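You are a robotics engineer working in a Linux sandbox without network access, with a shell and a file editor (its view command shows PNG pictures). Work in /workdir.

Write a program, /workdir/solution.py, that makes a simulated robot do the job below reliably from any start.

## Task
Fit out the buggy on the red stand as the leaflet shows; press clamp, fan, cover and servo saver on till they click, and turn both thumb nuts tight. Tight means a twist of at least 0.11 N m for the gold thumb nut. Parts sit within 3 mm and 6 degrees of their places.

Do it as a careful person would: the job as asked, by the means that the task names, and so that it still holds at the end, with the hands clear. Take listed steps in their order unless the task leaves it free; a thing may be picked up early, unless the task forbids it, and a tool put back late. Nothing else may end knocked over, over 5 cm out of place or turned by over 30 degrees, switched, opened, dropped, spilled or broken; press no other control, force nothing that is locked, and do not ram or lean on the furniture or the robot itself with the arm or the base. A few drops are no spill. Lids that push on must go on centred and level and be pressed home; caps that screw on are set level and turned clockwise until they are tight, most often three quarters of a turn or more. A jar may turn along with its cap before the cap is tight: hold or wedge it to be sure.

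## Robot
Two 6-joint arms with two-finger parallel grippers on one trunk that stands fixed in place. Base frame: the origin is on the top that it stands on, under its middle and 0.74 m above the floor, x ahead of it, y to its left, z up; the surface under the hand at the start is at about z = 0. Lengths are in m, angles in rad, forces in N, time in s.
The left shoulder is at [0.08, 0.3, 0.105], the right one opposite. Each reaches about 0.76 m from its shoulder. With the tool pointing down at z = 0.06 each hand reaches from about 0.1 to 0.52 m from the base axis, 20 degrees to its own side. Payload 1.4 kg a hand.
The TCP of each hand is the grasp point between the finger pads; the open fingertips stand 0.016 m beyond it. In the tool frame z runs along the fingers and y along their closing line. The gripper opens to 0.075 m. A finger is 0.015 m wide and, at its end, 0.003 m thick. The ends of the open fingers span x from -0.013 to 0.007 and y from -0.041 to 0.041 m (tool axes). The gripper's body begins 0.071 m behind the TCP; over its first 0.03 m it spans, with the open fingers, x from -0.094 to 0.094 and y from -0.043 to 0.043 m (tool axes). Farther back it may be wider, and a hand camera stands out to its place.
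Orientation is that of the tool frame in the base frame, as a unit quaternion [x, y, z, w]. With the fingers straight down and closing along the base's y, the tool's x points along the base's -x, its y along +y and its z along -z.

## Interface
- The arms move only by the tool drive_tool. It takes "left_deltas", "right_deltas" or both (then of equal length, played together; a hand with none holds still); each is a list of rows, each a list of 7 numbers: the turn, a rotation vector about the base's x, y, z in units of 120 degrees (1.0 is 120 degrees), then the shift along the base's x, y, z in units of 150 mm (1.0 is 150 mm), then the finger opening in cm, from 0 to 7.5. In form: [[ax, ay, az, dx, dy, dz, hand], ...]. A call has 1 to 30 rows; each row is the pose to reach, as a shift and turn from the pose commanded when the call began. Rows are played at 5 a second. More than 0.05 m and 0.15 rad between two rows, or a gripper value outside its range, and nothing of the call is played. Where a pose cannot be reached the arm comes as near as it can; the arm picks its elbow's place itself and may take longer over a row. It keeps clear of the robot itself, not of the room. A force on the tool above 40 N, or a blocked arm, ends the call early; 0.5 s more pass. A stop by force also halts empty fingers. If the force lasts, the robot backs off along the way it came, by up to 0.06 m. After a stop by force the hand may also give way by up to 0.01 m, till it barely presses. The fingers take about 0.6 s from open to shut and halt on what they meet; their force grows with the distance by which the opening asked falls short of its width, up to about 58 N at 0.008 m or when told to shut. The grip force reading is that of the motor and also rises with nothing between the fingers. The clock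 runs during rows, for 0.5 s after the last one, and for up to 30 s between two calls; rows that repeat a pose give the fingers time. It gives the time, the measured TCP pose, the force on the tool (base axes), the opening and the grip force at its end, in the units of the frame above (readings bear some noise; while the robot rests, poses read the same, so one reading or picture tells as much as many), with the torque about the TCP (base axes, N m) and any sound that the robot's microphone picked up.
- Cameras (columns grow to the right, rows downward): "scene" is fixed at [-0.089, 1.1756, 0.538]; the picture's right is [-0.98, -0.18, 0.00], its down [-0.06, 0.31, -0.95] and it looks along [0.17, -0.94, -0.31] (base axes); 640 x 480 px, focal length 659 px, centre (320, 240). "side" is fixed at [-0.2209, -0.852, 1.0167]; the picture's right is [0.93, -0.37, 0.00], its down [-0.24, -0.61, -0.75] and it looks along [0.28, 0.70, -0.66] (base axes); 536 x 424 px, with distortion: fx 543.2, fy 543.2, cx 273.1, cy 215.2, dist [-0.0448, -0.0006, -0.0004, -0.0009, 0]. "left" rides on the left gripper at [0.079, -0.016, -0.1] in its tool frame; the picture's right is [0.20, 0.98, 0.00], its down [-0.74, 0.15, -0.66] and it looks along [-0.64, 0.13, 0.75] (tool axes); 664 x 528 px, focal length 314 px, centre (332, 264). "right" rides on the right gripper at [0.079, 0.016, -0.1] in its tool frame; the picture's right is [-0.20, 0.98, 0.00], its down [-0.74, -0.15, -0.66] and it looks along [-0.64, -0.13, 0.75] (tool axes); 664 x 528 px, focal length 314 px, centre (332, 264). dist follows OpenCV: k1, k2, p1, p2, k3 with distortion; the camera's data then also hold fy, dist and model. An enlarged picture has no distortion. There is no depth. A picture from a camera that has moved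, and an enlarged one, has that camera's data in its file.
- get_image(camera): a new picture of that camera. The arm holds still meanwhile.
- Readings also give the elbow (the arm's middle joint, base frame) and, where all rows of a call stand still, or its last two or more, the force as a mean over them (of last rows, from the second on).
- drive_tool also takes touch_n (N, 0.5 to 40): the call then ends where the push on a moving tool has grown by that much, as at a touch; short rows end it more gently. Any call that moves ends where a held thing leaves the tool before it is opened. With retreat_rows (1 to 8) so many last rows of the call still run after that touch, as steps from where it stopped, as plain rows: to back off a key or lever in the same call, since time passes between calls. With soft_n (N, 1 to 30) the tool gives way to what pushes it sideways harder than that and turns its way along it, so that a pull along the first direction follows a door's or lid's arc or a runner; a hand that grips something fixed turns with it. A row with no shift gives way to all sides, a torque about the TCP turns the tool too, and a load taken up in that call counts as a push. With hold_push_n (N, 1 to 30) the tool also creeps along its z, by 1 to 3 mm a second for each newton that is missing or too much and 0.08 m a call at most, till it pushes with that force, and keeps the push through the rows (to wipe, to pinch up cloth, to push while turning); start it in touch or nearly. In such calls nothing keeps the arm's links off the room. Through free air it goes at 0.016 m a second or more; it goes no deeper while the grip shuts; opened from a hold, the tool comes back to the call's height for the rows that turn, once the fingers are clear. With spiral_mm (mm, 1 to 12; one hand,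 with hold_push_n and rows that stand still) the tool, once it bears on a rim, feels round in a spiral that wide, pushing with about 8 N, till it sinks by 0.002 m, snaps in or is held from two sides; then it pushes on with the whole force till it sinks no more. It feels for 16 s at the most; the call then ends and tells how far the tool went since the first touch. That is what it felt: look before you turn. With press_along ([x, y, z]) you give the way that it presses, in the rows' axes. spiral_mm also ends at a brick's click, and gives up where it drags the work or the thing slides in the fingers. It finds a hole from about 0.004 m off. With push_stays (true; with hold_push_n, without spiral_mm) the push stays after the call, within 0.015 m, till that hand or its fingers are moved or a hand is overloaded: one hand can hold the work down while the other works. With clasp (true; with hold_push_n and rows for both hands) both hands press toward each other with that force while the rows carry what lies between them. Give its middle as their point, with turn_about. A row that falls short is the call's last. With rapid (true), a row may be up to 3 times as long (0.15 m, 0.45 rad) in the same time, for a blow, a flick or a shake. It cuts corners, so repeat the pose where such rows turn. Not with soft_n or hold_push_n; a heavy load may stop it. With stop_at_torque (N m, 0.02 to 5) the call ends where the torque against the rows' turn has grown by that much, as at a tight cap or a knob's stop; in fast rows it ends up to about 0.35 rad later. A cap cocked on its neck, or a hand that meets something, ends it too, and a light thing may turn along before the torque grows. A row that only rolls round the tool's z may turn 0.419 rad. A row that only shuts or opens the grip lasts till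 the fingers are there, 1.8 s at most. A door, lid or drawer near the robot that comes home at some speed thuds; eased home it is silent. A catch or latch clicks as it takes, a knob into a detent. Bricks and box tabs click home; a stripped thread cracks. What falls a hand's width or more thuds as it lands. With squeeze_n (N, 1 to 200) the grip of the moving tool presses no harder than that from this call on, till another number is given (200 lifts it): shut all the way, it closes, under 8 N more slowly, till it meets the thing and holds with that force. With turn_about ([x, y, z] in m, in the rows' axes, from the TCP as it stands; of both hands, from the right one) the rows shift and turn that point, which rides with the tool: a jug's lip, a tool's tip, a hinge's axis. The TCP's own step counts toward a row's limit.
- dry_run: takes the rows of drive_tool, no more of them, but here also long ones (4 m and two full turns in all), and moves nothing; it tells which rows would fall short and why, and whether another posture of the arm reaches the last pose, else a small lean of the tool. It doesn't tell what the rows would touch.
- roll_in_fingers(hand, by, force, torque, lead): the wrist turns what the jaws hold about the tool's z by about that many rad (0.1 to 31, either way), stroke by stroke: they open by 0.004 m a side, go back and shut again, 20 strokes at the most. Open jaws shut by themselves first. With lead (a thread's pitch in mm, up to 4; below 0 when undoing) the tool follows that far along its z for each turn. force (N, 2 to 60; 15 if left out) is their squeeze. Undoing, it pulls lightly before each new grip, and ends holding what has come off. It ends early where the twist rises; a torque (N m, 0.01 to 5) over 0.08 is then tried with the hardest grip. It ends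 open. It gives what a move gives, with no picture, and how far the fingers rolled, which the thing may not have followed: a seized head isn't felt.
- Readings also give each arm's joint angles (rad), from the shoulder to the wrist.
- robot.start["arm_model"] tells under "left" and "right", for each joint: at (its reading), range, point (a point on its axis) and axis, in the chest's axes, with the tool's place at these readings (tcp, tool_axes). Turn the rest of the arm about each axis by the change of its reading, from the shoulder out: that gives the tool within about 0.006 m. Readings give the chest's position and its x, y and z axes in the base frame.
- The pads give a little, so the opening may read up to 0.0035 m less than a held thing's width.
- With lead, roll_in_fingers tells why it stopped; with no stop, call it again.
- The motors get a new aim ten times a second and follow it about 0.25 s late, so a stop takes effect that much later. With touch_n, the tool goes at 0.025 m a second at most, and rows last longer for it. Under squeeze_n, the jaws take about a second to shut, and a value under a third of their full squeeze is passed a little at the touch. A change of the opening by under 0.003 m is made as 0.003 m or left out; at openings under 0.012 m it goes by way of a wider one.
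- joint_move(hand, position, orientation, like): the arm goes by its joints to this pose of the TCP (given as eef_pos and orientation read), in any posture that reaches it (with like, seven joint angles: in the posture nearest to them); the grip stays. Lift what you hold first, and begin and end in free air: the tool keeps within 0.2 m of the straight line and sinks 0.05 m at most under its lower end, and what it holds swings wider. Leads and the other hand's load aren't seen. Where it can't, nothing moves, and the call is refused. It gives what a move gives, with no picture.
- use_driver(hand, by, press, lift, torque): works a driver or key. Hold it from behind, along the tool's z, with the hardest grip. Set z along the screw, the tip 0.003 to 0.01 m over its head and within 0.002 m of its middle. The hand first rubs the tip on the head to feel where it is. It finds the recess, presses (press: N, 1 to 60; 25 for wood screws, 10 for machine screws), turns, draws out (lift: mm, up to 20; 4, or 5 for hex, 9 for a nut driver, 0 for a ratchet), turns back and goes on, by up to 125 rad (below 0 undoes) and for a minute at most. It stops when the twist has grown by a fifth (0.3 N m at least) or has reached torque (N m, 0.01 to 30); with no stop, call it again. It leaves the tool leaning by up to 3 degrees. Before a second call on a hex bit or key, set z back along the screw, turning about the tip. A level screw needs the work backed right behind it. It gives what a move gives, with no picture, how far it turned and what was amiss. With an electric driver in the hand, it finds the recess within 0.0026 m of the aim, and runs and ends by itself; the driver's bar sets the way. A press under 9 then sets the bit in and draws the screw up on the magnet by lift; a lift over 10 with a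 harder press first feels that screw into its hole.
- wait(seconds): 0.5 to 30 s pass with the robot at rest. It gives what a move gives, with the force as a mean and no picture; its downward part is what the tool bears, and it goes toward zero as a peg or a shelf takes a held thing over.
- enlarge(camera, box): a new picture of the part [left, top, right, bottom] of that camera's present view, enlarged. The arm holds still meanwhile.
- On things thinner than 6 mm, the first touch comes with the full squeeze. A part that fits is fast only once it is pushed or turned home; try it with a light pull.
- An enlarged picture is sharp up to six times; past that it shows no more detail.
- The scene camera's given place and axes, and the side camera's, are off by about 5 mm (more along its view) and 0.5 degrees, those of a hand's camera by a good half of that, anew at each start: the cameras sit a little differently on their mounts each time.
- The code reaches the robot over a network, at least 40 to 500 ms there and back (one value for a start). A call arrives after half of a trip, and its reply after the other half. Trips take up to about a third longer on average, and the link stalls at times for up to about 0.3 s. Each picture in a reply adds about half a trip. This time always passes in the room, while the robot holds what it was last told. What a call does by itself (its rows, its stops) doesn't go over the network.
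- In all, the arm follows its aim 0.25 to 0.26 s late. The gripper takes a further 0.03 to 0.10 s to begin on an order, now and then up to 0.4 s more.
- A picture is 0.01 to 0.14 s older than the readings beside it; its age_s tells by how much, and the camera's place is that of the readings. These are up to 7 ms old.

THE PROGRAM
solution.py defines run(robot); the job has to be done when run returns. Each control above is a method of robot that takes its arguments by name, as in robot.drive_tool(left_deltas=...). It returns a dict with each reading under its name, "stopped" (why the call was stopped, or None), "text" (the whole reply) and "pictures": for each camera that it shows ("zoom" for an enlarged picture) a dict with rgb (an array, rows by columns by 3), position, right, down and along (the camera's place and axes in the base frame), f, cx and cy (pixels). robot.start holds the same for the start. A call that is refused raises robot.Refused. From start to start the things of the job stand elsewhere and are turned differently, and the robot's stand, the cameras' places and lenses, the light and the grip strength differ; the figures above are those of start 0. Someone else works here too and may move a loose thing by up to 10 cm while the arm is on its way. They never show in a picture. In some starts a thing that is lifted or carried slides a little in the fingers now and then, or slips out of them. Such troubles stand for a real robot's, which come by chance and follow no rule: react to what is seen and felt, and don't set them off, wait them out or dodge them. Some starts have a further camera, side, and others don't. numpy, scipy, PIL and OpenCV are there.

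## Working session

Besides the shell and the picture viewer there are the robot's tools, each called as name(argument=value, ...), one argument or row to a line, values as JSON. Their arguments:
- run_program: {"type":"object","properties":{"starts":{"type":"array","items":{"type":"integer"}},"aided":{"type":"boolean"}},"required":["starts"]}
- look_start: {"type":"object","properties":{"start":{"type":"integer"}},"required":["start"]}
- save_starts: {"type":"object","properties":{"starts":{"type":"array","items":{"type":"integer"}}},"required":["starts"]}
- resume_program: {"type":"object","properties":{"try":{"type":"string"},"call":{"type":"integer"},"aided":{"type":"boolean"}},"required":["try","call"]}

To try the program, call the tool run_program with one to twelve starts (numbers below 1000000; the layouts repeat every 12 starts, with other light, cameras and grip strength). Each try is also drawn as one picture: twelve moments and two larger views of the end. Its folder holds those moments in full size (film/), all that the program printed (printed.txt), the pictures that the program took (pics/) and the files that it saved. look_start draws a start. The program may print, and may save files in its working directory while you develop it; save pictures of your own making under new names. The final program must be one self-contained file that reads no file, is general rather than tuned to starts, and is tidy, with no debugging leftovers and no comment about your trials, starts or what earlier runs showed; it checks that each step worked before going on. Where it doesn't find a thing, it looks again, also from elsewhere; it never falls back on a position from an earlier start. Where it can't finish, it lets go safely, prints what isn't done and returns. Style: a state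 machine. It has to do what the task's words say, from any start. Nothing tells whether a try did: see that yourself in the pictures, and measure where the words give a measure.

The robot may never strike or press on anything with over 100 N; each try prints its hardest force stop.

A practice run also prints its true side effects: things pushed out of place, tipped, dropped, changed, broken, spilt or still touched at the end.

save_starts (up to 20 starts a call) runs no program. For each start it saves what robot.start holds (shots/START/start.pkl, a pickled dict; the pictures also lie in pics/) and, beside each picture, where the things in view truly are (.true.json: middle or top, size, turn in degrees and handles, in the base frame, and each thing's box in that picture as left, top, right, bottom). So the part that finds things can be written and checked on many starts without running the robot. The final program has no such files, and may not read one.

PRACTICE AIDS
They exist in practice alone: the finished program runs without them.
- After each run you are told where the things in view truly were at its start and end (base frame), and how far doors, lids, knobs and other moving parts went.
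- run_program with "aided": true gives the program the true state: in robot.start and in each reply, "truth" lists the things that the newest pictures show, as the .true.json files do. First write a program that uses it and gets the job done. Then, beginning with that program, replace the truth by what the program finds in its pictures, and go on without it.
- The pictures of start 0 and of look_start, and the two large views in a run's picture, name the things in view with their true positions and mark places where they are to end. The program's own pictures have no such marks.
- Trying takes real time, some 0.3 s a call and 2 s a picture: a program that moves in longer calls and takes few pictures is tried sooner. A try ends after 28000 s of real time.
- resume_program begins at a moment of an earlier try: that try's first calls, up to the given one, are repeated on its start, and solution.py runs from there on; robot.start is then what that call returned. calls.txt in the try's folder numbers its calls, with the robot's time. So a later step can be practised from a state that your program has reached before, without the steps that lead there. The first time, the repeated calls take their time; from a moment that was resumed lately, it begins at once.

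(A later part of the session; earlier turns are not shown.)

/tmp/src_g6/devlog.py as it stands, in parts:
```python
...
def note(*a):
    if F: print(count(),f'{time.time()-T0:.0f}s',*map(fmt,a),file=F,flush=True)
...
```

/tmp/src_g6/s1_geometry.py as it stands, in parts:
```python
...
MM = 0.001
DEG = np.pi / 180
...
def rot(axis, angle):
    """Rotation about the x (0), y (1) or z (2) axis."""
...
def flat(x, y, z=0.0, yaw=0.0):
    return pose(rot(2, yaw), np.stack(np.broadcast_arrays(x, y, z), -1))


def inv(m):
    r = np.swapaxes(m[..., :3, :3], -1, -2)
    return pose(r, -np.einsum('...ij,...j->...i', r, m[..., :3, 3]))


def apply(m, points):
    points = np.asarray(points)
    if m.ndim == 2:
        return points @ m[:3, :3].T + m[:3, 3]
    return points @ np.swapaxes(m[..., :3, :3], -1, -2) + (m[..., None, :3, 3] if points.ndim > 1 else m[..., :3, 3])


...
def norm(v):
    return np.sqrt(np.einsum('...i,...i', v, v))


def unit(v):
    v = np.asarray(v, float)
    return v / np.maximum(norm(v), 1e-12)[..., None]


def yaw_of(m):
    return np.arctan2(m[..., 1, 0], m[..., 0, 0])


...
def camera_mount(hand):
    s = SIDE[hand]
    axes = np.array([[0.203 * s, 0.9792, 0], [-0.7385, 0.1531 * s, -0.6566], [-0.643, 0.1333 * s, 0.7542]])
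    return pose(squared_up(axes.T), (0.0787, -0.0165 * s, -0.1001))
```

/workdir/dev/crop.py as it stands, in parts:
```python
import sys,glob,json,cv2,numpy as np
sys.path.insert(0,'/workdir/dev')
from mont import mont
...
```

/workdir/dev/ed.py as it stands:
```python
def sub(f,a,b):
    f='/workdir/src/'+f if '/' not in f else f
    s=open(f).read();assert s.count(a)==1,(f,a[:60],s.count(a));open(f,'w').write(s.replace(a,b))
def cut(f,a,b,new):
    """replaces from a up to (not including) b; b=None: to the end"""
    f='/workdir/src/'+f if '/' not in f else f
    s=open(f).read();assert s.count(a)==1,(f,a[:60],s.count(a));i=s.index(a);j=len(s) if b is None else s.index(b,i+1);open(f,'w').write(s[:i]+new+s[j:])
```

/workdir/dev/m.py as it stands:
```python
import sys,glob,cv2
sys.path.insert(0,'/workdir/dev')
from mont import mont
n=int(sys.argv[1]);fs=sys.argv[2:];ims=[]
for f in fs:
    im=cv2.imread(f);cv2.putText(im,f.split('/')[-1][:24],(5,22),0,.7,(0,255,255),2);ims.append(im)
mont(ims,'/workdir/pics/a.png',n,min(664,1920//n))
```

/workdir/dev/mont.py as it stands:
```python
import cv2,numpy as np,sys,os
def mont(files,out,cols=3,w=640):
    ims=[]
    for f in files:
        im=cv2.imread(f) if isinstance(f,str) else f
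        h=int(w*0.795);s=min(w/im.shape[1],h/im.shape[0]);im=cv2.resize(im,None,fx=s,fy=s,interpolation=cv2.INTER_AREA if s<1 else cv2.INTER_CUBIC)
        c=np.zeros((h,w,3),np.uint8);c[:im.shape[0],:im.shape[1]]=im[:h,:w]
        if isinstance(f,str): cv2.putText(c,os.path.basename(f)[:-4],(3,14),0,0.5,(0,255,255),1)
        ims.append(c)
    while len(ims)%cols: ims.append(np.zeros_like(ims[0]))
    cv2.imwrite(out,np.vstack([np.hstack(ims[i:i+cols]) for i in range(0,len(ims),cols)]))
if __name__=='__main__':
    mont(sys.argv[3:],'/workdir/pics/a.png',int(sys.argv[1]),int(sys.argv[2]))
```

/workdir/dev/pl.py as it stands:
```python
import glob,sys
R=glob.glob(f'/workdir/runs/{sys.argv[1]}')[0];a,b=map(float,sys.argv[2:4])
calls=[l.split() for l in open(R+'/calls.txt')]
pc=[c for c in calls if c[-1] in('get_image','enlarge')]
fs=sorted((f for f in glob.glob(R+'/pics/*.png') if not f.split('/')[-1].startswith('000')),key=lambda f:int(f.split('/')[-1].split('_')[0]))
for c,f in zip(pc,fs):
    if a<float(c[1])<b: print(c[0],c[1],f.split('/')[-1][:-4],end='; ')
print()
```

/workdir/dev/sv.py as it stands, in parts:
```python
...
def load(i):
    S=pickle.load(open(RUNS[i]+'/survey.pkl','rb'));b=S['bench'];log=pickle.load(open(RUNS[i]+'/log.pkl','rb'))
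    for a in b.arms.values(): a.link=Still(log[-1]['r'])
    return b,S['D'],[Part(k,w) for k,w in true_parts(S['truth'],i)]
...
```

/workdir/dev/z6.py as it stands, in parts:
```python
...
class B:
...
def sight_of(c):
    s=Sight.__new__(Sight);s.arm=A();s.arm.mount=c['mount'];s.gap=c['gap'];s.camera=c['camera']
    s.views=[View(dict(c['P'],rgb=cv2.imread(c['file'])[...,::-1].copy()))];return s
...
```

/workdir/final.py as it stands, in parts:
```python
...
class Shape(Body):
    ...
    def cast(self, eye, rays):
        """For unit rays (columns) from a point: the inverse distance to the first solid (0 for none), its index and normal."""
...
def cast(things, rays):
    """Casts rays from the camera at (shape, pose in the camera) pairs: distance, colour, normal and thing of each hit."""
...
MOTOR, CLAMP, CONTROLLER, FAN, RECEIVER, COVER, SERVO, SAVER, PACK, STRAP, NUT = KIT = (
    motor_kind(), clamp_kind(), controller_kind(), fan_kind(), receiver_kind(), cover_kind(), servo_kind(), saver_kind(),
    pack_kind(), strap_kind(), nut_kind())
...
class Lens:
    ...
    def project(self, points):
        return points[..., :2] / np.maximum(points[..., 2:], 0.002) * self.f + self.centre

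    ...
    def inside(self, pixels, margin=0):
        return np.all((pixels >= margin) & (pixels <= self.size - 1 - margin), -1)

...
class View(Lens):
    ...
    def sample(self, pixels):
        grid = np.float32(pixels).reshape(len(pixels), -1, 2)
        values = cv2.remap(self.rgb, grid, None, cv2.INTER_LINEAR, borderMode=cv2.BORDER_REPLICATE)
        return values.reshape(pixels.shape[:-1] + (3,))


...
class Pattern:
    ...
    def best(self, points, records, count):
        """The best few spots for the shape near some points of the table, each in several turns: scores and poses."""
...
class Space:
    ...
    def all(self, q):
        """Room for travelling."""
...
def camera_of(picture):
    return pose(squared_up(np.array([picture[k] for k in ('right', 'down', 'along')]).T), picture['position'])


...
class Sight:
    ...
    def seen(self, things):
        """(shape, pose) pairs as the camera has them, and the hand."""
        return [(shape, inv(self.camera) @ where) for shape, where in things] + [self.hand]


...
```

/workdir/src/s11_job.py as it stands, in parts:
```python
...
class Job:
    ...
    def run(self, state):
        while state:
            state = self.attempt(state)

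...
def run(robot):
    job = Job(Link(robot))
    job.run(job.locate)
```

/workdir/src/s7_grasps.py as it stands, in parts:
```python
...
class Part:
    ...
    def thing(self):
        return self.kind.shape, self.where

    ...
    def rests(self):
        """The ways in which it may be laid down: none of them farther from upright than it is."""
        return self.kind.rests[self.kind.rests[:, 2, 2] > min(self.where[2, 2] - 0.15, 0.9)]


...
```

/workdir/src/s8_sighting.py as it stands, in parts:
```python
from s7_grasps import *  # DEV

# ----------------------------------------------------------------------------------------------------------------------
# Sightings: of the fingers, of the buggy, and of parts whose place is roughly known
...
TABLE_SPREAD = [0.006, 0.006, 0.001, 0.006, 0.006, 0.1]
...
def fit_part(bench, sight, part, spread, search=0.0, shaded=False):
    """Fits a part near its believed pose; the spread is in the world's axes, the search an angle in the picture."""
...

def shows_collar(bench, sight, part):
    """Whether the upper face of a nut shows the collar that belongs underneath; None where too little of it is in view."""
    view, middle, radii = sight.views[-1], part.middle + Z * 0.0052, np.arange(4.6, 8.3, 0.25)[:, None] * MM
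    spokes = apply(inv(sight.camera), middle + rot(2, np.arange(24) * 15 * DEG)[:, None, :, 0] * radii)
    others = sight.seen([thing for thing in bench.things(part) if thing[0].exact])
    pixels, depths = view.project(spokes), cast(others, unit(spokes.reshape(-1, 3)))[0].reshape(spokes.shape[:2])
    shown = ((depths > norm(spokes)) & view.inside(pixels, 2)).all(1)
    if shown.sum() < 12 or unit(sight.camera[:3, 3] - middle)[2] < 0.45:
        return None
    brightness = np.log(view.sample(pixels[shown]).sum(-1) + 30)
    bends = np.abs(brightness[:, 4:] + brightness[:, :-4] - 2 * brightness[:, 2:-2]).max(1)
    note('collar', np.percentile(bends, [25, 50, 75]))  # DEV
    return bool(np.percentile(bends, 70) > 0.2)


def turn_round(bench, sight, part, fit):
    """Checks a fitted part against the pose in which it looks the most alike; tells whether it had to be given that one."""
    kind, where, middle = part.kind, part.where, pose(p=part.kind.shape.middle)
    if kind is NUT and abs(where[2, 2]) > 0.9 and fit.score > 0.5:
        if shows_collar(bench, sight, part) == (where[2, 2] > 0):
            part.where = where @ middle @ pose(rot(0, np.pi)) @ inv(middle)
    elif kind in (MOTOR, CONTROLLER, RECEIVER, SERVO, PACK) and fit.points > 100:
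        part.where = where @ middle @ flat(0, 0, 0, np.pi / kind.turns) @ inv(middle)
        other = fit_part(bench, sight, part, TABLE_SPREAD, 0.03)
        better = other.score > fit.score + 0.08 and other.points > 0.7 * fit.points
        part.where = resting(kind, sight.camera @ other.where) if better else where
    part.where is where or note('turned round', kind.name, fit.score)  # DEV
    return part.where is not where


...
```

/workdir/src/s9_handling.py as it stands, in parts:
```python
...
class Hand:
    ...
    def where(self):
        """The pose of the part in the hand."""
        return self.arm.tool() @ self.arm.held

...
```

```bash
cd /workdir; sed -i 's|min(664,1920//n))|min(664,1340//n))|' dev/m.py; P=runs/051_start128/pics; python dev/m.py 4 $P/300_zoom.png $P/302_zoom.png $P/308_zoom.png $P/313_zoom.png $P/326_zoom.png $P/338_zoom.png $P/342_zoom.png $P/351_zoom.png $P/363_zoom.png $P/374_zoom.png $P/386_zoom.png $P/394_zoom.png $P/397_zoom.png $P/419_zoom.png $P/439_zoom.png $P/459_zoom.png
```

```text
(no output)
```

View /workdir/pics/a.png

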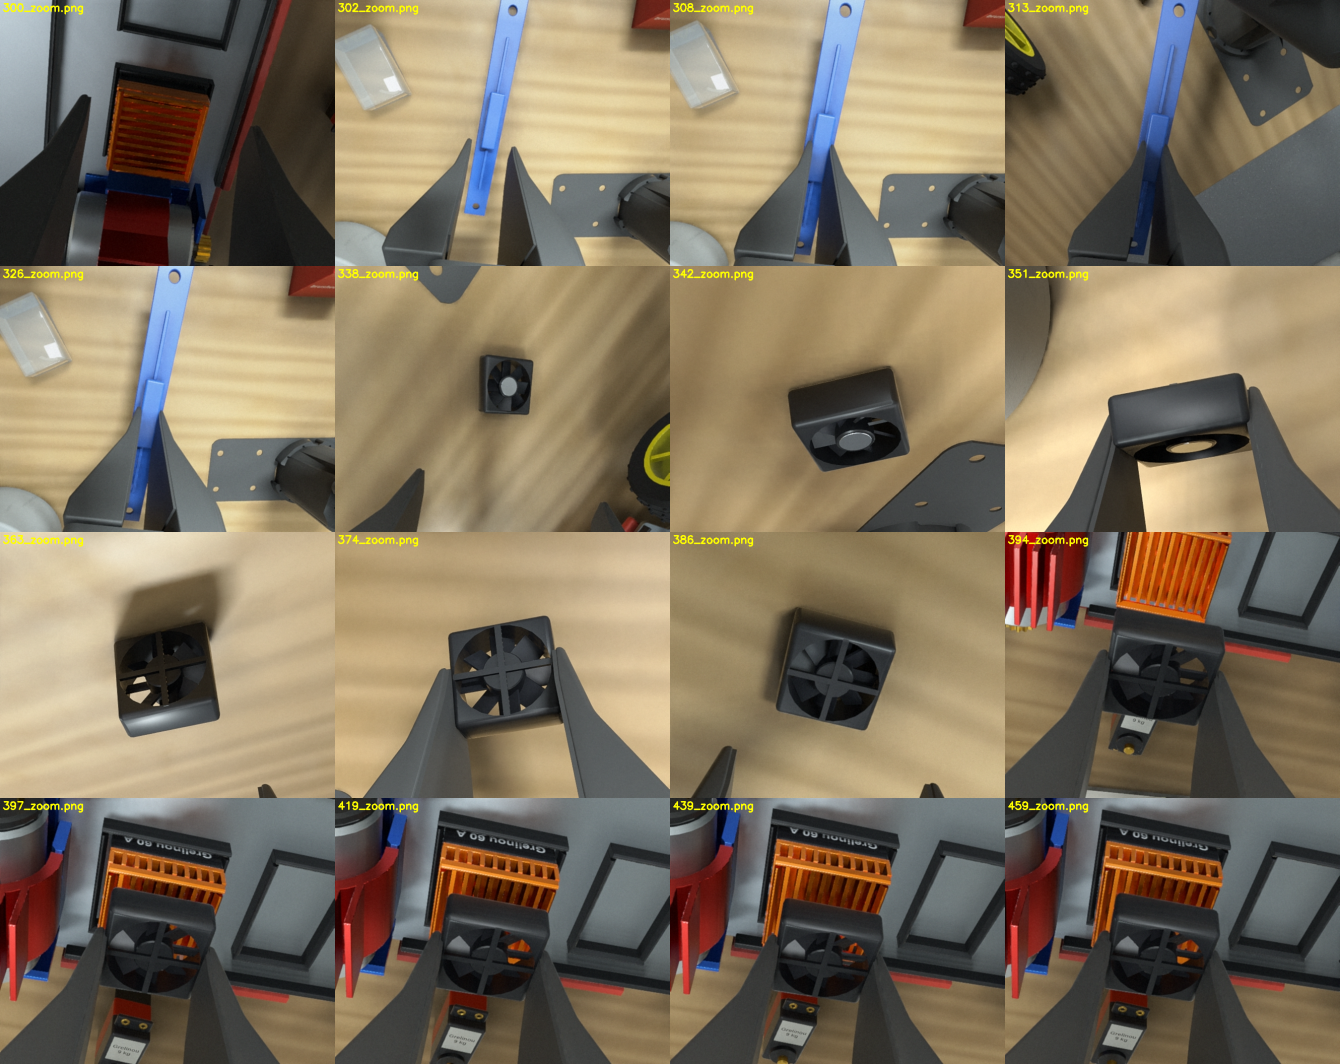

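```bash
cd /workdir; sed -n 1,170p src/s3_models.py | grep -v "^$" | sed -n '/^class Kind/,$p' | cut -c1-170
```

```text
class Kind:
    """A sort of part.
    seats: where its origin belongs. base: the kind that it sits on. turns: how often it looks the same in a full turn.
    grips: for each way to pinch it, the heading of the closing line, the width and the spots where the fingertips may end.
    pinches: more such ways, which serve only to move it about on the table. With no heading, the line runs along its z.
    entry: how far above its seat it comes level with anything that may stop it.
    rim: how far above its seat it rests where it has missed its tray, stud or cradle.
    corner: the corner of its underside, where it goes into a tray; negative where it goes over one, 0 where it is round.
    button: where it is pressed till it clicks. weight: in N.
    sides: which of its directions may point down when it has fallen over.
    drop: how far above its seat it is let go, where the fingers have no room further down.
    """
    def __init__(self, name, shape, seats, grips, rim, entry=None, turns=1, corner=None, button=None, base=None,
                 sides=(), weight=0.2, drop=0, pinches=()):
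        self.name, self.shape, self.turns, self.base, self.weight = name, shape, turns, base, weight
        self.seats = [pose(p=np.array(seat) * MM) for seat in seats]
        self.rests = np.array([np.eye(4)] + [lying_on(shape, unit(np.array(side))) for side in sides])
        self.grips, self.pinches = [[(heading, width * MM, np.array(places) * MM) for heading, width, places in ways]
                                    for ways in (grips, pinches)]
        self.rim, self.entry, self.drop = rim * MM, (entry or rim) * MM, drop * MM
        self.button, self.corner = [None if v is None else np.array(v) * MM for v in (button, corner)]
        self.alike = flat(0, 0, 0, np.arange(turns) * 2 * np.pi / turns)
def lying_on(shape, side):
    r = turn(unit(np.cross(Z, side) + 1e-9 * X) * np.arccos(-side[2]))
    return pose(r, np.r_[-r[:2] @ shape.middle, -(np.vstack(shape.solids[:shape.exact]) @ r[2]).min()])
def spots(xs, ys, zs):
    return list(itertools.product(xs, ys, zs))
def motor_kind():
    axis = (0, 18)
    solids = [chamfered('silver', 0, 35.8, -24.1, 25.8, 1.2, axis), chamfered('black', 0, 33.1, -27.2, -23, 1.1, axis),
              disc('silver', 0, 11.5, 25.8, 28.5, axis, 16), disc('gold', 0, 12, 31.2, 36.8, axis, 16)]
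    shape = Shape(solids, [disc('any', 0, 3, 28.5, 31.2, axis, 8)])
    return Kind('motor', shape, [(29, -68, 44.5)], [(90, 36, spots((0, -10, 10, -19, 20), [0], [13]))], 9, 23,
                weight=1.6, drop=2.5, sides=[-X])
def clamp_kind():
    angles = np.linspace(0, np.pi / 2, 6)
    half = [prism('red', [(r * np.cos(a), 3 + r * np.sin(a)) for r in (18.4, 21.9) for a in pair], 0, -12.9, 12.9)
            for pair in zip(angles, angles[1:])] + [block('red', 25.8, (18.4, 21.9), (0, 3))]
    fins = [block('red', 25.8, (y - 0.8, y + 0.8), (4 + np.sqrt(18.4 ** 2 - y ** 2), 33.7)) for y in range(-15, 16, 5)]
    grips = [(0, 25.8, spots([0], [0], [25])), (90, 43.8, spots((0, -5, 5), [0], (3.5, 6.5)))]
    return Kind('clamp', Shape(mirrored(half, 1) + fins), [(30, -68, 59.5)], grips, 3, 21, 2, button=(0, 0, 33.7),
                sides=[-X, X, Z, Y + 0.21 * Z, -Y + 0.21 * Z], pinches=[(None, 33.7, [(0, 16.5, 16.85)])])
def controller_kind():
    grooves = [block('groove', 29, (k * 3.66 - 1.21, k * 3.66 + 1.21), (19, 19.7)) for k in range(-3, 4)]
    solids = [rounded('black', 34, 34, (0, 11.8), 0.6), block('orange', 34, 34, (11.8, 19.65)), *grooves,
              *tray('orange', 0, 0, 29, 29, (19.65, 22.85), 1.8)]
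    grips = [(0, 34, spots([0], (0, -11, 11), (9, 5))), (90, 34, spots((0, -11, 11), [0], (9, 5)))]
    return Kind('speed controller', Shape(solids, looks=0.991), [(32, -17, DECK)], grips, 4, turns=2, corner=(17, 17),
                weight=0.5, sides=[Z, X, -X, Y, -Y])
def fan_kind():
    shape = Shape([rounded('black', 28, 28, (0, 11.1), 1), disc('white', 2, 9.2, 10.8, 11.15, sides=20)], looks=0.985)
    grips = [(0, 28, spots([0], (0, -9, 9), [6]))]
    return Kind('fan', shape, [(32, -17, DECK + 19.7)], grips, 3.2, turns=4, corner=(14, 14), button=(0, 0, 11),
                base='speed controller', sides=[Z, Y, -Y])
def receiver_kind():
    shape = Shape([rounded('purple', 36, 24, (0, 16), 0.9), block('white', (-16.1, 5), 20.2, (15.5, 16.1)),
                   block('black', (7.5, 15.5), 19, (15.5, 16.1))], looks=0.992)
    grips = [(0, 36, spots([0], (0, -7, 7), (7, 5))), (90, 24, spots((0, -12, 12), [0], (7, 5)))]
    return Kind('receiver', shape, [(32, 31, DECK)], grips, 4, corner=(18, 12), sides=[Z, X, -X, Y, -Y])
def cover_kind():
    grips = [(0, 45.6, spots([0], (0, -11, 11), [7])), (90, 33.6, spots((0, -16, 16), [0], [7]))]
    shape = Shape([rounded('clear', 45.4, 33.4, (0, 19), 1.2)])
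    return Kind('cover', shape, [(32, 31, DECK)], grips, 7.5, 16, 2, (-21, -15), (0, 0, 19), sides=[Z, X, -X, Y, -Y])
def servo_kind():
    solids = [rounded('black', 39.9, 19.8, (0, 34.1), 1.1), block('band', 40, 19.9, (9.5, 21.2)),
              block('black', 54, 17.8, (26.5, 28.1)), block('white', (0, 18.2), 16.3, (34, 34.2)),
              disc('black', 2, 13.2, 34.1, 37.8, (-10.1, 0), 20), disc('gold', 2, 5.7, 37.8, 41, (-10.1, 0), 16)]
    grips = [(90, 20, spots((0, -11, 11), [0], (18, 12)))]
    return Kind('servo', Shape(solids, looks=0.993), [(32, 76, DECK)], grips, 8.6, 25, corner=(20, 10), weight=0.5,
                pinches=[(90, 20, spots((-18, 18), [0], (18, 27))), (0, 54, spots([0], (0, -6, 6), [23]))],
                sides=[Y, -Y, X - 0.28 * Z, -X - 0.28 * Z, Z + 0.27 * X])
def saver_kind():
    arm = prism('white', [(-5.2, 0), (5.2, 0), (3.1, 23.9), (-3.1, 23.9)], 2, 7.9, 11)
    bore = disc('silver', 2, 6, -0.02, 1, sides=16)
    shape = Shape([disc('white', 2, 15, 0, 11, sides=24), arm, bore], [disc('any', 2, 5, 11, 17, (0, 20.5), 10)])
    grips = [(heading, 15, spots([0], [0], (3, 5))) for heading in (0, -20, 20)]
    pinches = [(heading, 15, spots([0], [0], [4])) for heading in (-38, 38)] + [(0, 7.5, spots([0], [17], [5]))]
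    pinches += [(90 - 10 * s, 31.6, [(x * s, 8.4 + 0.18 * x, z)]) for s in (-1, 1) for x, z in ((3.6, 8), (0.5, 9.8))]
    return Kind('servo saver', shape, [(22, 76, DECK + 38)], grips, 3.5, button=(0, 0, 11), base='servo', pinches=pinches,
                sides=[X + 0.18 * Y, -X + 0.18 * Y, Z])
def pack_kind():
    section = [(s * (11.7 + 12 * np.cos(a)), 12 + 12 * np.sin(a)) for a in np.linspace(-1, 1, 9) * np.pi / 2 for s in (1, -1)]
    shape = Shape([prism('black', section, 1, -66.3, 66.3), block('label', 31, (-47.3, 36.3), (23.5, 24.1)),
                   block('white', 24.9, (-1.5, 33.8), (23.5, 24.15))])
    grips = [(0, 47, spots([0], (0, -12, 12, -24, 24), [9]))]
    return Kind('pack', shape, [(-36, 0, DECK)], grips, 7, corner=(0, 67.5), weight=3,
                pinches=[(0, 47, spots([0], (-36, 36, -47, 47, -58, 58), [9]))])
def strap_kind():
    shape = Shape([block('blue', 20, 178, (0, 2.4)), block('blue', 11.4, 43.3, (2.4, 13.1))],
                  [block('blue', 2.5, 126, (2.4, 4))] + [disc('any', 2, 8, 0, 2.45, (0, y), 12) for y in (-80, 80)])
    return Kind('strap', shape, [(-36, 0, 67)], [(0, 11.5, spots([0], (0, -13, 13), [6]))], 11, turns=2)
```

```bash
cd /workdir; head -c 2500 dev/z5.py; echo ------; head -c 1800 dev/z6.py; echo -----; head -c 1500 dev/z7.py; ls -la dev/*.pkl pics/*.pkl 2>/dev/null | tail; cat dev/ck.py
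```

```text
"""collects close views of loose parts on the table (picture, camera, true pose) from aided runs -> /tmp/close_N.pkl"""
from ck import *
import json
for s in eval(sys.argv[1]):
    R=glob.glob(f'/workdir/runs/{sys.argv[2]}_start{s}')[0];out=[]
    log=pickle.load(open(R+'/log.pkl','rb'));cks=sorted(int(f.split('ck')[-1][:-4]) for f in glob.glob(R+'/ck*.pkl'))
    pc=[e for e in log if e and e['name'] in('get_image','enlarge')]
    fs=sorted((f for f in glob.glob(R+'/pics/*.png') if not f.split('/')[-1].startswith('000')),key=lambda f:int(f.split('/')[-1].split('_')[0]))
    if len(fs)!=len(pc): print(R,'no pics',len(fs),len(pc));continue
    last=None
    for e,f in zip(pc,fs):
        if e['name']!='enlarge' or not cks: continue
        n=max([c for c in cks if c<=e['n']] or cks[:1])
        if n!=last: b=ck(R.split('/')[-1]+f'/ck{n}').bench;last=n
        arm=b.arms[e['args']['camera']];P=json.load(open(f[:-4]+'.json'));gap=e['r'][arm.hand+'_opening'] if arm.hand+'_opening' in e['r'] else log[max(k for k in range(e['n']) if log[k] and arm.hand+'_opening' in log[k]['r'])]['r'][arm.hand+'_opening']
        q=inverse(arm.hand,camera_of(P)@inv(arm.stated_mount))[0];cam=arm.tool(q)@arm.mount
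        lens=Lens(P['f'],(P['cx'],P['cy']),(664,528));T=true_parts(e['r'].get('truth') or [],s);best=None
        for k,w in T:
            if w[2,3]>.004+.02*(k is CLAMP): continue
            m=apply(inv(cam)@w,k.shape.middle);px=lens.project(m[None])[0];d=norm(px-(332,264))
            if m[2]>.05 and norm(m)<.33 and d<170 and (best is None or d<best[0]): best=d,k,w
        if best: out.append(dict(run=R.split('/')[-1],call=e['n'],file=f,P=P,camera=cam,mount=arm.mount,gap=gap,kind=best[1],where=best[2],others=[(k,w) for k,w in T if w is not best[2]],single=log[e['n']-2]['name']!='get_image'))
    pickle.dump(out,open(f'/tmp/close_{sys.argv[2]}_{s}.pkl','wb'));print(s,len(out))
------
"""true pose against its half-turned twin, and the nut's collar, in the close views of z5"""
from ck import *
cv2.setNumThreads(1)
class A: pass
class B:
    def __init__(s,c): s.c=c
    def things(s,without=None): return [(BUGGY,np.eye(4))]+[(k.shape,w) for k,w in s.c['others']]
def sight_of(c):
    s=Sight.__new__(Sight);s.arm=A();s.arm.mount=c['mount'];s.gap=c['gap'];s.camera=c['camera']
    s.views=[View(dict(c['P'],rgb=cv2.imread(c['file'])[...,::-1].copy()))];return s
def twin(kind,where):
    m=pose(p=kind.shape.middle);return where@m@flat(0,0,0,np.pi/kind.turns)@inv(m)
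if __name__=='__main__':
  out=[]
  for f in sorted(glob.glob('/tmp/close_*.pkl'))[int(sys.argv[1])::2]:
    for c in pickle.load(open(f,'rb')):
        k=c['kind']
        if k not in (MOTOR,CONTROLLER,RECEIVER,SERVO,PACK,SAVER,NUT): continue
        s=sight_of(c);b=B(c);sp=[0.006,0.006,0.001,0.006,0.006,0.1]
        a=fit_part(b,s,Part(k,c['where']),sp,0.05);w=s.camera@a.where
        t=fit_part(b,s,Part(k,twin(k,w)),sp,0.03) if k is not NUT else a
        out.append(dict(c,fit=a.where,score=a.score,points=a.points,tscore=t.score,tpoints=t.points,twin=t.where))
  pickle.dump(out,open(f'/tmp/twin{sys.argv[1]}.pkl','wb'))
-----
from z6 import *
from collections import Counter
D=pickle.load(open(f'/tmp/twin{sys.argv[1]}.pkl','rb'));C=Counter()
D=[d for d in D if d['kind'] is NUT]+[d for d in D if d['kind'] not in(NUT,SAVER)][::3]
for d in D:
    k=d['kind'];s=sight_of(d);b=B(d)
    for wrong in (0,1):
        w=s.camera@d['fit']
        if wrong: w=w@NUT.rests[1] if k is NUT else twin(k,w)
        p=Part(k,w);f=fit_part(b,s,p,TABLE_SPREAD,0.03);p.where=s.camera@f.where
        r=turn_round(b,s,p,f);C[k.name,wrong,r]+=1
        if r!=wrong and (r or d['single'] and d['points']>150): print(k.name,d['run'],d['call'],d['file'][-12:],wrong,r,round(f.score,2),f.points)
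print(sorted(C.items()))
-rw-r--r-- 1 agent agent 3737 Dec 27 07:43 dev/c4.pkl
-rw-r--r-- 1 agent agent 1185 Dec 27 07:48 dev/c5.pkl
-rw-r--r-- 1 agent agent 5966 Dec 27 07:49 dev/c6.pkl
-rw-r--r-- 1 agent agent 1223 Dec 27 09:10 dev/c7.pkl
-rw-r--r-- 1 agent agent 1186 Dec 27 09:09 dev/c7_old.pkl
-rw-r--r-- 1 agent agent  308 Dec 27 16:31 dev/d10.pkl
"""offline loading of a checkpoint: ck('025/ck376') -> job-like object with a still link"""
from r import *
class Still:
    def __init__(s,state): s.state=state;s.clicks=s.calls=0
def ck(path):
    f=glob.glob('/workdir/runs/'+path.replace('/','*/')+'.pkl')[0];D=pickle.load(open(f,'rb'));n=int(path.split('ck')[-1])
    log=pickle.load(open(os.path.dirname(f)+'/log.pkl','rb'));job=Aided.__new__(Aided)
    if isinstance(D,Bench): job.bench=D
    else: job.__dict__.update(D[0] if isinstance(D[0],dict) else D[0].__dict__)
    for a in job.bench.arms.values(): a.link=Still(log[n-1]['r'])
    mend(job);return job
```

```bash
cd /workdir/dev; ls /tmp/close_* 2>/dev/null | wc -l; cat > /tmp/e.py <<'E'
import sys; sys.path.insert(0,'/workdir/dev')
from ed import *
cut('s8_sighting.py', "def shows_collar(", "def turn_round(", '''def upper_face(bench, sight, part, lines):
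    """The log brightness along some level lines, given from the middle of a part, as far as they show clearly and whole."""
    view, points = sight.views[-1], apply(inv(sight.camera), part.middle + lines)
    others = sight.seen([thing for thing in bench.things(part) if thing[0].exact])
    pixels, depths = view.project(points), cast(others, unit(points.reshape(-1, 3)))[0].reshape(points.shape[:2])
    shown = ((depths > norm(points)) & view.inside(pixels, 2)).all(1) & (unit(sight.camera[:3, 3] - part.middle)[2] > 0.45)
    return np.log(view.sample(pixels).sum(-1) + 30)[shown]


def shows_collar(bench, sight, part):
    """Whether the upper face of a nut shows the collar that belongs underneath; None where too little of it is in view."""
    spokes = rot(2, np.arange(24) * 15 * DEG)[:, None, :, 0] * np.arange(4.6, 8.3, 0.25)[:, None] * MM
    brightness = upper_face(bench, sight, part, spokes + Z * 0.0052)
    if len(brightness) < 12:
        return None
    bends = np.abs(brightness[:, 4:] + brightness[:, :-4] - 2 * brightness[:, 2:-2]).max(1)
    note('collar', np.percentile(bends, [25, 50, 75]))  # DEV
    return bool(np.percentile(bends, 70) > 0.2)


def shows_struts(bench, sight, part):
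    """Whether the upper face of a fan is as dark in the middle as in its corners, so that the bright hub is underneath."""
    spokes = rot(2, yaw_of(part.where) + (np.arange(4) + 0.5) * np.pi / 2)[:, None, :, 0] * np.array([[2], [16]]) * MM
    brightness = upper_face(bench, sight, part, spokes + Z * 0.0055)
    if len(brightness) < 2:
        return None
    contrast = np.median(brightness[:, 0]) - np.median(brightness[:, 1])
    note('hub', contrast); devlog.CONTRAST = contrast  # DEV
    return None if 0.15 < abs(contrast) < 0.3 else bool(abs(contrast) < 0.15)


''')
sub('s8_sighting.py', """    if kind is NUT and abs(where[2, 2]) > 0.9 and fit.score > 0.5:
        if shows_collar(bench, sight, part) == (where[2, 2] > 0):
""", """    if kind in (NUT, FAN) and abs(where[2, 2]) > 0.9 and fit.score > 0.5:
        if (shows_collar if kind is NUT else shows_struts)(bench, sight, part) == (where[2, 2] > 0):
""")
sub('s8_sighting.py', "from s7_grasps import *  # DEV\n", "from s7_grasps import *  # DEV\nimport devlog  # DEV\n")
E
python /tmp/e.py; grep -n "def yaw_of" -A3 ../src/s1_geometry.py
cat > z9.py <<'E'
from z6 import *
import json
res=[]
for f in sorted(glob.glob('/tmp/close_*.pkl')):
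    for c in pickle.load(open(f,'rb')):
        if c['kind'] is not FAN or abs(c['where'][2,2])<.9: continue
        s=sight_of(c);b=B(c);p=Part(FAN,c['where']);a=fit_part(b,s,p,TABLE_SPREAD,0.05);p.where=s.camera@a.where
        if a.score<.5: continue
        devlog.CONTRAST=None;r=shows_struts(b,s,p)
        if devlog.CONTRAST is not None: res.append((round(float(devlog.CONTRAST),2),round(a.score,2),c['file'].split('runs/')[1],round(c['where'][2,2])))
res.sort();print(len(res),np.percentile([r[0] for r in res],[0,2,10,50,90]));print(res[:10])
# upside-down views of start 128
class B0:
    def things(s,without=None): return []
for n in ['338_zoom','342_zoom','363_zoom','386_zoom','463_zoom']+[os.path.basename(x)[:-4] for x in sorted(glob.glob('/workdir/runs/051_start128/pics/*_zoom.png'),key=lambda f:int(os.path.basename(f).split('_')[0])) if int(os.path.basename(x).split('_')[0])>470]:
    f=f'/workdir/runs/051_start128/pics/{n}.png';P=json.load(open(f[:-4]+'.json'));cam=camera_of(P)
    if P['f']<600: continue
    d=cam[:3,2];m=cam[:3,3]+d*(0.0055-cam[2,3])/d[2]
    if norm(m-cam[:3,3])>.26: continue
    c=dict(P=P,file=f,mount=camera_mount('left'),gap=.075,camera=cam);s=sight_of(c);best=None
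    for yaw in (0,30,60):
        p=Part(FAN,flat(m[0],m[1],0,yaw*DEG)@FAN.rests[1]);a=fit_part(B0(),s,p,[.01,.01,.01,.05,.05,.2],0.08)
        if best is None or a.score>best.score: best=a
    p.where=s.camera@best.where;devlog.CONTRAST=None
    if best.score>.6: r=shows_struts(B0(),s,p);print(n,round(best.score,2),r,devlog.CONTRAST)
E
time python z9.py
```

```text
23
109:def yaw_of(m):
110-    return np.arctan2(m[..., 1, 0], m[..., 0, 0])
111-
112-
58 [-0.5    -0.0608  0.707   0.93    1.122 ]
[(-0.5, np.float64(0.83), '042_start70/pics/204_zoom.png', 1), (-0.17, np.float64(0.81), '042_start70/pics/202_zoom.png', 1), (0.61, np.float64(0.83), '040_start59/pics/103_zoom.png', 1), (0.65, np.float64(0.8), '047_start88/pics/391_zoom.png', 1), (0.7, np.float64(0.79), '047_start98/pics/427_zoom.png', 1), (0.7, np.float64(0.9), '047_start92/pics/372_zoom.png', 1), (0.71, np.float64(0.87), '040_start56/pics/392_zoom.png', 1), (0.76, np.float64(0.81), '040_start65/pics/322_zoom.png', 1), (0.76, np.float64(0.81), '047_start89/pics/490_zoom.png', 1), (0.77, np.float64(0.69), '047_start95/pics/113_zoom.png', 1)]
485_zoom 0.64 False -0.30202913
528_zoom 0.61 False -0.48965096
574_zoom 0.6 False -0.47244215
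595_zoom 0.64 False -0.5982313
616_zoom 0.62 False -0.5849428
819_zoom 0.68 None -0.2759714
1178_zoom 0.63 None -0.27579737
1208_zoom 0.61 False -0.31187558
1232_zoom 0.64 False -0.3559904
1253_zoom 0.61 None -0.24209619
1274_zoom 0.62 True 0.0018017292
1305_zoom 0.63 False -0.4617362
1329_zoom 0.63 False -0.4733572
1347_zoom 0.63 False -0.5222988
1366_zoom 0.61 False -0.6125827
real	1m30.012s
user	1m26.356s
sys	0m2.111s
```

```bash
cd /workdir/dev; cat > z10.py <<'E'
from z6 import *
import json
from mont import mont
class B0:
    def things(s,without=None): return []
ims=[]
fs=['042_start70/pics/204_zoom','042_start70/pics/202_zoom']+[f'051_start128/pics/{n}_zoom' for n in (338,342,363,386,463)]
import subprocess
for t in (1190,1345,1515,1690,1846,2030,2205,2370):
    o=subprocess.run(['python','pl.py','051_start128',str(t-8),str(t+8)],capture_output=True,text=True).stdout.split(';');o=[x.split()[2] for x in o if 'zoom' in x]
    if o: fs.append('051_start128/pics/'+o[-1])
for n in fs:
    f=f'/workdir/runs/{n}.png';P=json.load(open(f[:-4]+'.json'));cam=camera_of(P)
    im=cv2.imread(f);g=cv2.GaussianBlur(im.max(2),(0,0),15).astype(float);yy,xx=np.mgrid[:528,:664];g+=((xx-332)**2+(yy-264)**2)*4e-4;v,u=np.unravel_index(g.argmin(),g.shape)
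    d=cam[:3,:3]@np.array([(u-P['cx'])/P['f'],(v-P['cy'])/P['f'],1]);c=dict(P=P,file=f,mount=camera_mount('left'),gap=.075,camera=cam);s=sight_of(c);best=None
    for h in (-.01,.0055,.02):
      m=cam[:3,3]+d*(h-cam[2,3])/d[2]
      for yaw in (0,30,60):
        p=Part(FAN,flat(m[0],m[1],h-.0055,yaw*DEG)@FAN.rests[1]);a=fit_part(B0(),s,p,[.01,.01,.01,.05,.05,.2],0.08)
        if best is None or a.score>best.score: best=a
    p.where=s.camera@best.where;devlog.CONTRAST=None
    r=shows_struts(B0(),s,p)
    sp=rot(2,yaw_of(p.where)+(np.arange(4)+0.5)*np.pi/2)[:,None,:,0]*np.array([[2],[16]])*MM
    for x in s.views[0].project(apply(inv(cam),p.middle+sp+Z*.0055)).reshape(-1,2): cv2.circle(im,tuple(int(k) for k in x),4,(0,0,255),1)
    cv2.putText(im,f'{n[-8:]} {best.score:.2f} {devlog.CONTRAST or 9:.2f}',(5,40),0,1.3,(0,255,255),3);ims.append(im)
mont(ims,'/workdir/pics/a.png',5,270)
E
python z10.py
```

```text
(no output)
```

View /workdir/pics/a.png

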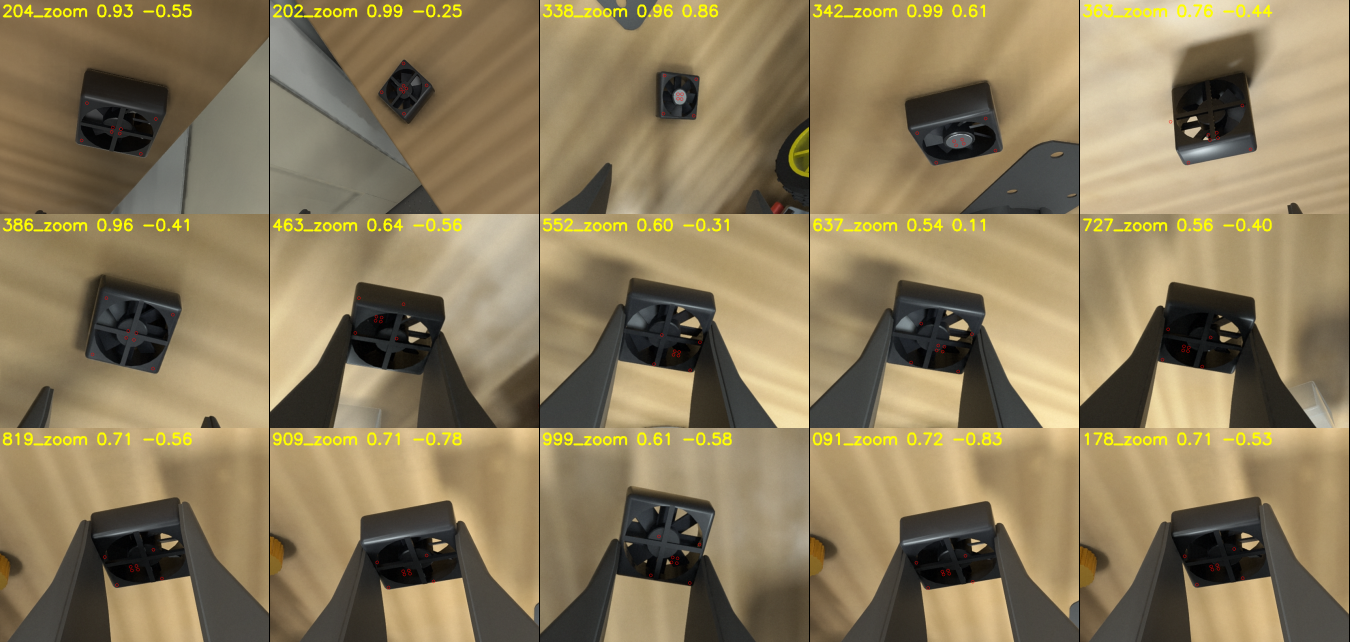

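```bash
cd /workdir; cat > /tmp/e.py <<'E'
import sys; sys.path.insert(0,'/workdir/dev')
from ed import *
sub('s8_sighting.py', "    return None if 0.15 < abs(contrast) < 0.3 else bool(abs(contrast) < 0.15)\n", "    return None if 0 < contrast < 0.35 else bool(contrast <= 0)\n")
sub('s8_sighting.py', '''is as dark in the middle as in its corners, so that the bright hub is underneath."""''', '''is darker in the middle than in its corners, as when the bright hub is underneath."""''')
E
python /tmp/e.py; for f in runs/04[078]_*/out.txt runs/050_*/out.txt; do awk -v f=$f '/CHECKPOINT choose 0/{exit} /missing/{n++; l=$0} END{if(n>1) print f, n, l}' $f; done | cut -c1-150; grep -n "depth_in\|\.bare" src/*.py
```

```text
runs/040_start56/out.txt 3 143 1033s missing []
runs/040_start62/out.txt 2 155 1150s missing []
runs/040_start64/out.txt 2 121 972s missing []
runs/040_start65/out.txt 3 131 996s missing []
runs/040_start66/out.txt 2 119 954s missing []
runs/047_start88/out.txt 2 111 403s missing []
runs/047_start89/out.txt 3 128 465s missing []
runs/047_start90/out.txt 2 131 420s missing []
runs/047_start92/out.txt 3 140 486s missing []
runs/047_start98/out.txt 2 119 422s missing []
runs/048_start100/out.txt 2 126 559s missing []
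runs/048_start101/out.txt 3 124 528s missing []
runs/048_start102/out.txt 2 119 565s missing []
runs/048_start108/out.txt 5 166 637s missing ['receiver']
runs/048_start109/out.txt 5 168 704s missing ['thumb nut']
runs/048_start99/out.txt 2 132 601s missing []
runs/050_start112/out.txt 3 135 626s missing []
runs/050_start113/out.txt 2 127 599s missing []
runs/050_start114/out.txt 2 128 594s missing []
runs/050_start116/out.txt 3 139 652s missing []
runs/050_start120/out.txt 2 114 574s missing []
runs/050_start121/out.txt 2 117 568s missing []
src/s10_finder.py:17:        self.bare, self.beyond = np.zeros((2,) + ahead.shape, bool)
src/s10_finder.py:37:        self.bare |= record.pick(wood, record.project(seen), False)
src/s10_finder.py:44:        patches = ndimage.label(self.bare)[0]
src/s10_finder.py:45:        top = patches == np.bincount(patches[self.bare]).argmax()
src/s10_finder.py:86:        self.bare |= cells
src/s10_finder.py:89:    def depth_in(self, cells, points):
src/s7_grasps.py:339:    room = np.minimum(room, bench.table.depth_in(bench.table.bare, points) + 0.02)
src/s7_grasps.py:347:    return 5 * np.maximum(1 - bench.table.depth_in(~bench.table.beyond, points) / 0.16, 0) ** 2
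```

```bash
cd /workdir; for s in 108 109; do grep -E "guess|identified|missing" runs/048_start$s/out.txt | awk '/missing/{n++} n>=1' | head -30 | cut -c1-90 | tr '\n' ';'; echo; echo; done; sed -n 325,350p src/s7_grasps.py; python - <<'E'
import pickle
for s,n in ((108,'receiver'),(109,'nut')):
    L=pickle.load(open(f'/workdir/runs/048_start{s}/log.pkl','rb'))
    print({(t['name'],tuple(t['centre'])) for e in L[:166] for t in e['r'].get('truth') or [] if n in t['name']})
E
```

```text
125 497s missing ['receiver'];133 534s missing ['receiver'];142 564s missing ['receiver'];150 581s missing ['receiver'];160 612s guess receiver 0.22 [232.8 199.5];163 625s identified 0.09 receiver;163 625s guess receiver 0.2 [236.8 -205.3];166 637s identified 0.09 receiver;166 637s missing ['receiver'];356 904s missing ['receiver'];363 929s missing ['receiver'];375 961s missing ['receiver'];384 991s guess receiver 0.23 [237.9 198.4];387 999s identified 0.11 receiver;387 999s missing ['receiver'];394 1024s guess receiver 0.25 [238.5 199.0];398 1036s identified 0.09 receiver;398 1036s guess receiver 0.21 [235.7 -208.1];401 1047s identified 0.08 receiver;401 1047s missing ['receiver'];413 1080s guess receiver 0.32 [4.5 146.7];416 1093s identified 0.79 receiver;416 1093s missing [];503 1323s identified 0.9 receiver;784 1706s identified 0.81 thumb nut;

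102 483s missing ['pack', 'thumb nut'];109 527s guess thumb nut 0.32 [-7.6 -425.6];112 538s identified 0.03 thumb nut;112 538s missing ['pack', 'thumb nut'];121 566s guess thumb nut 0.35 [23.9 -430.7];125 572s identified 0.17 thumb nut;125 572s guess thumb nut 0.31 [-10.7 -435.6];128 576s identified 0.13 thumb nut;128 576s guess pack 0.3 [168.3 -398.0];131 586s identified 0.08 pack;131 586s guess pack 0.29 [174.8 -381.7];134 601s identified 0.15 pack;134 601s missing ['pack', 'thumb nut'];140 621s guess thumb nut 0.3 [27.6 -430.2];143 630s identified 0.09 thumb nut;143 630s guess thumb nut 0.3 [28.4 -456.1];146 635s identified 0.14 thumb nut;146 635s guess pack 0.24 [-145.8 -106.5];149 649s identified 0.5 pack;149 649s missing ['thumb nut'];156 675s guess thumb nut 0.39 [-192.9 -211.7];159 683s identified 0.27 thumb nut;159 683s guess thumb nut 0.37 [28.4 -456.4];162 690s identified 0.1 thumb nut;162 690s guess thumb nut 0.32 [27.6 -430.2];165 697s identified 0.14 thumb nut;165 697s guess thumb nut 0.29 [-8.2 -430.9];168 704s identified 0.14 thumb nut;168 704s missing ['thumb nut'];366 1015s identified 0.66 fan;

    free = (margin > 0.05) & (space.body(q) > 0.005) & (space.fingers(tools) > 0.002)
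    runs = ndimage.label(free)[0]
    return tools[free & (runs == np.bincount(runs, free).argmax())]


# ----------------------------------------------------------------------------------------------------------------------
# Moves: straight to the goal, or by way of a free place on the table for another grasp or the other arm
# ----------------------------------------------------------------------------------------------------------------------
STAGING_COST, WORST_HOLD = 2.0, 6.0


def openness_costs(bench, points, without):
    """How hard it is to get at things that lie at these points of the table."""
    room = distance_to(bench.things(without), points[:, None] * (1, 1, 0) + Z * [[0.012], [0.045], [0.09]]).min(1)
    room = np.minimum(room, bench.table.depth_in(bench.table.bare, points) + 0.02)
    reach = np.array([norm((points - apply(arm.base, arm_base(hand)))[:, :2]) for hand, arm in bench.arms.items()])
    far = (np.maximum(np.maximum(0.22 - reach, reach - 0.44), 0) / 0.05) ** 2
    return shortage(room - 0.012, 0.06) + far.min(0)


def edge_costs(bench, points):
    """How likely it is that what falls at these points rolls off the table."""
    return 5 * np.maximum(1 - bench.table.depth_in(~bench.table.beyond, points) / 0.16, 0) ** 2


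def table_grid(step):
{('purple receiver', (0.275, 0.191, 0.008)), ('clear receiver cover', (0.184, 0.25, 0.01))}
{('gold thumb nut', (0.178, 0.471, 0.006)), ('gold thumb nut', (0.128, 0.082, 0.006))}
```

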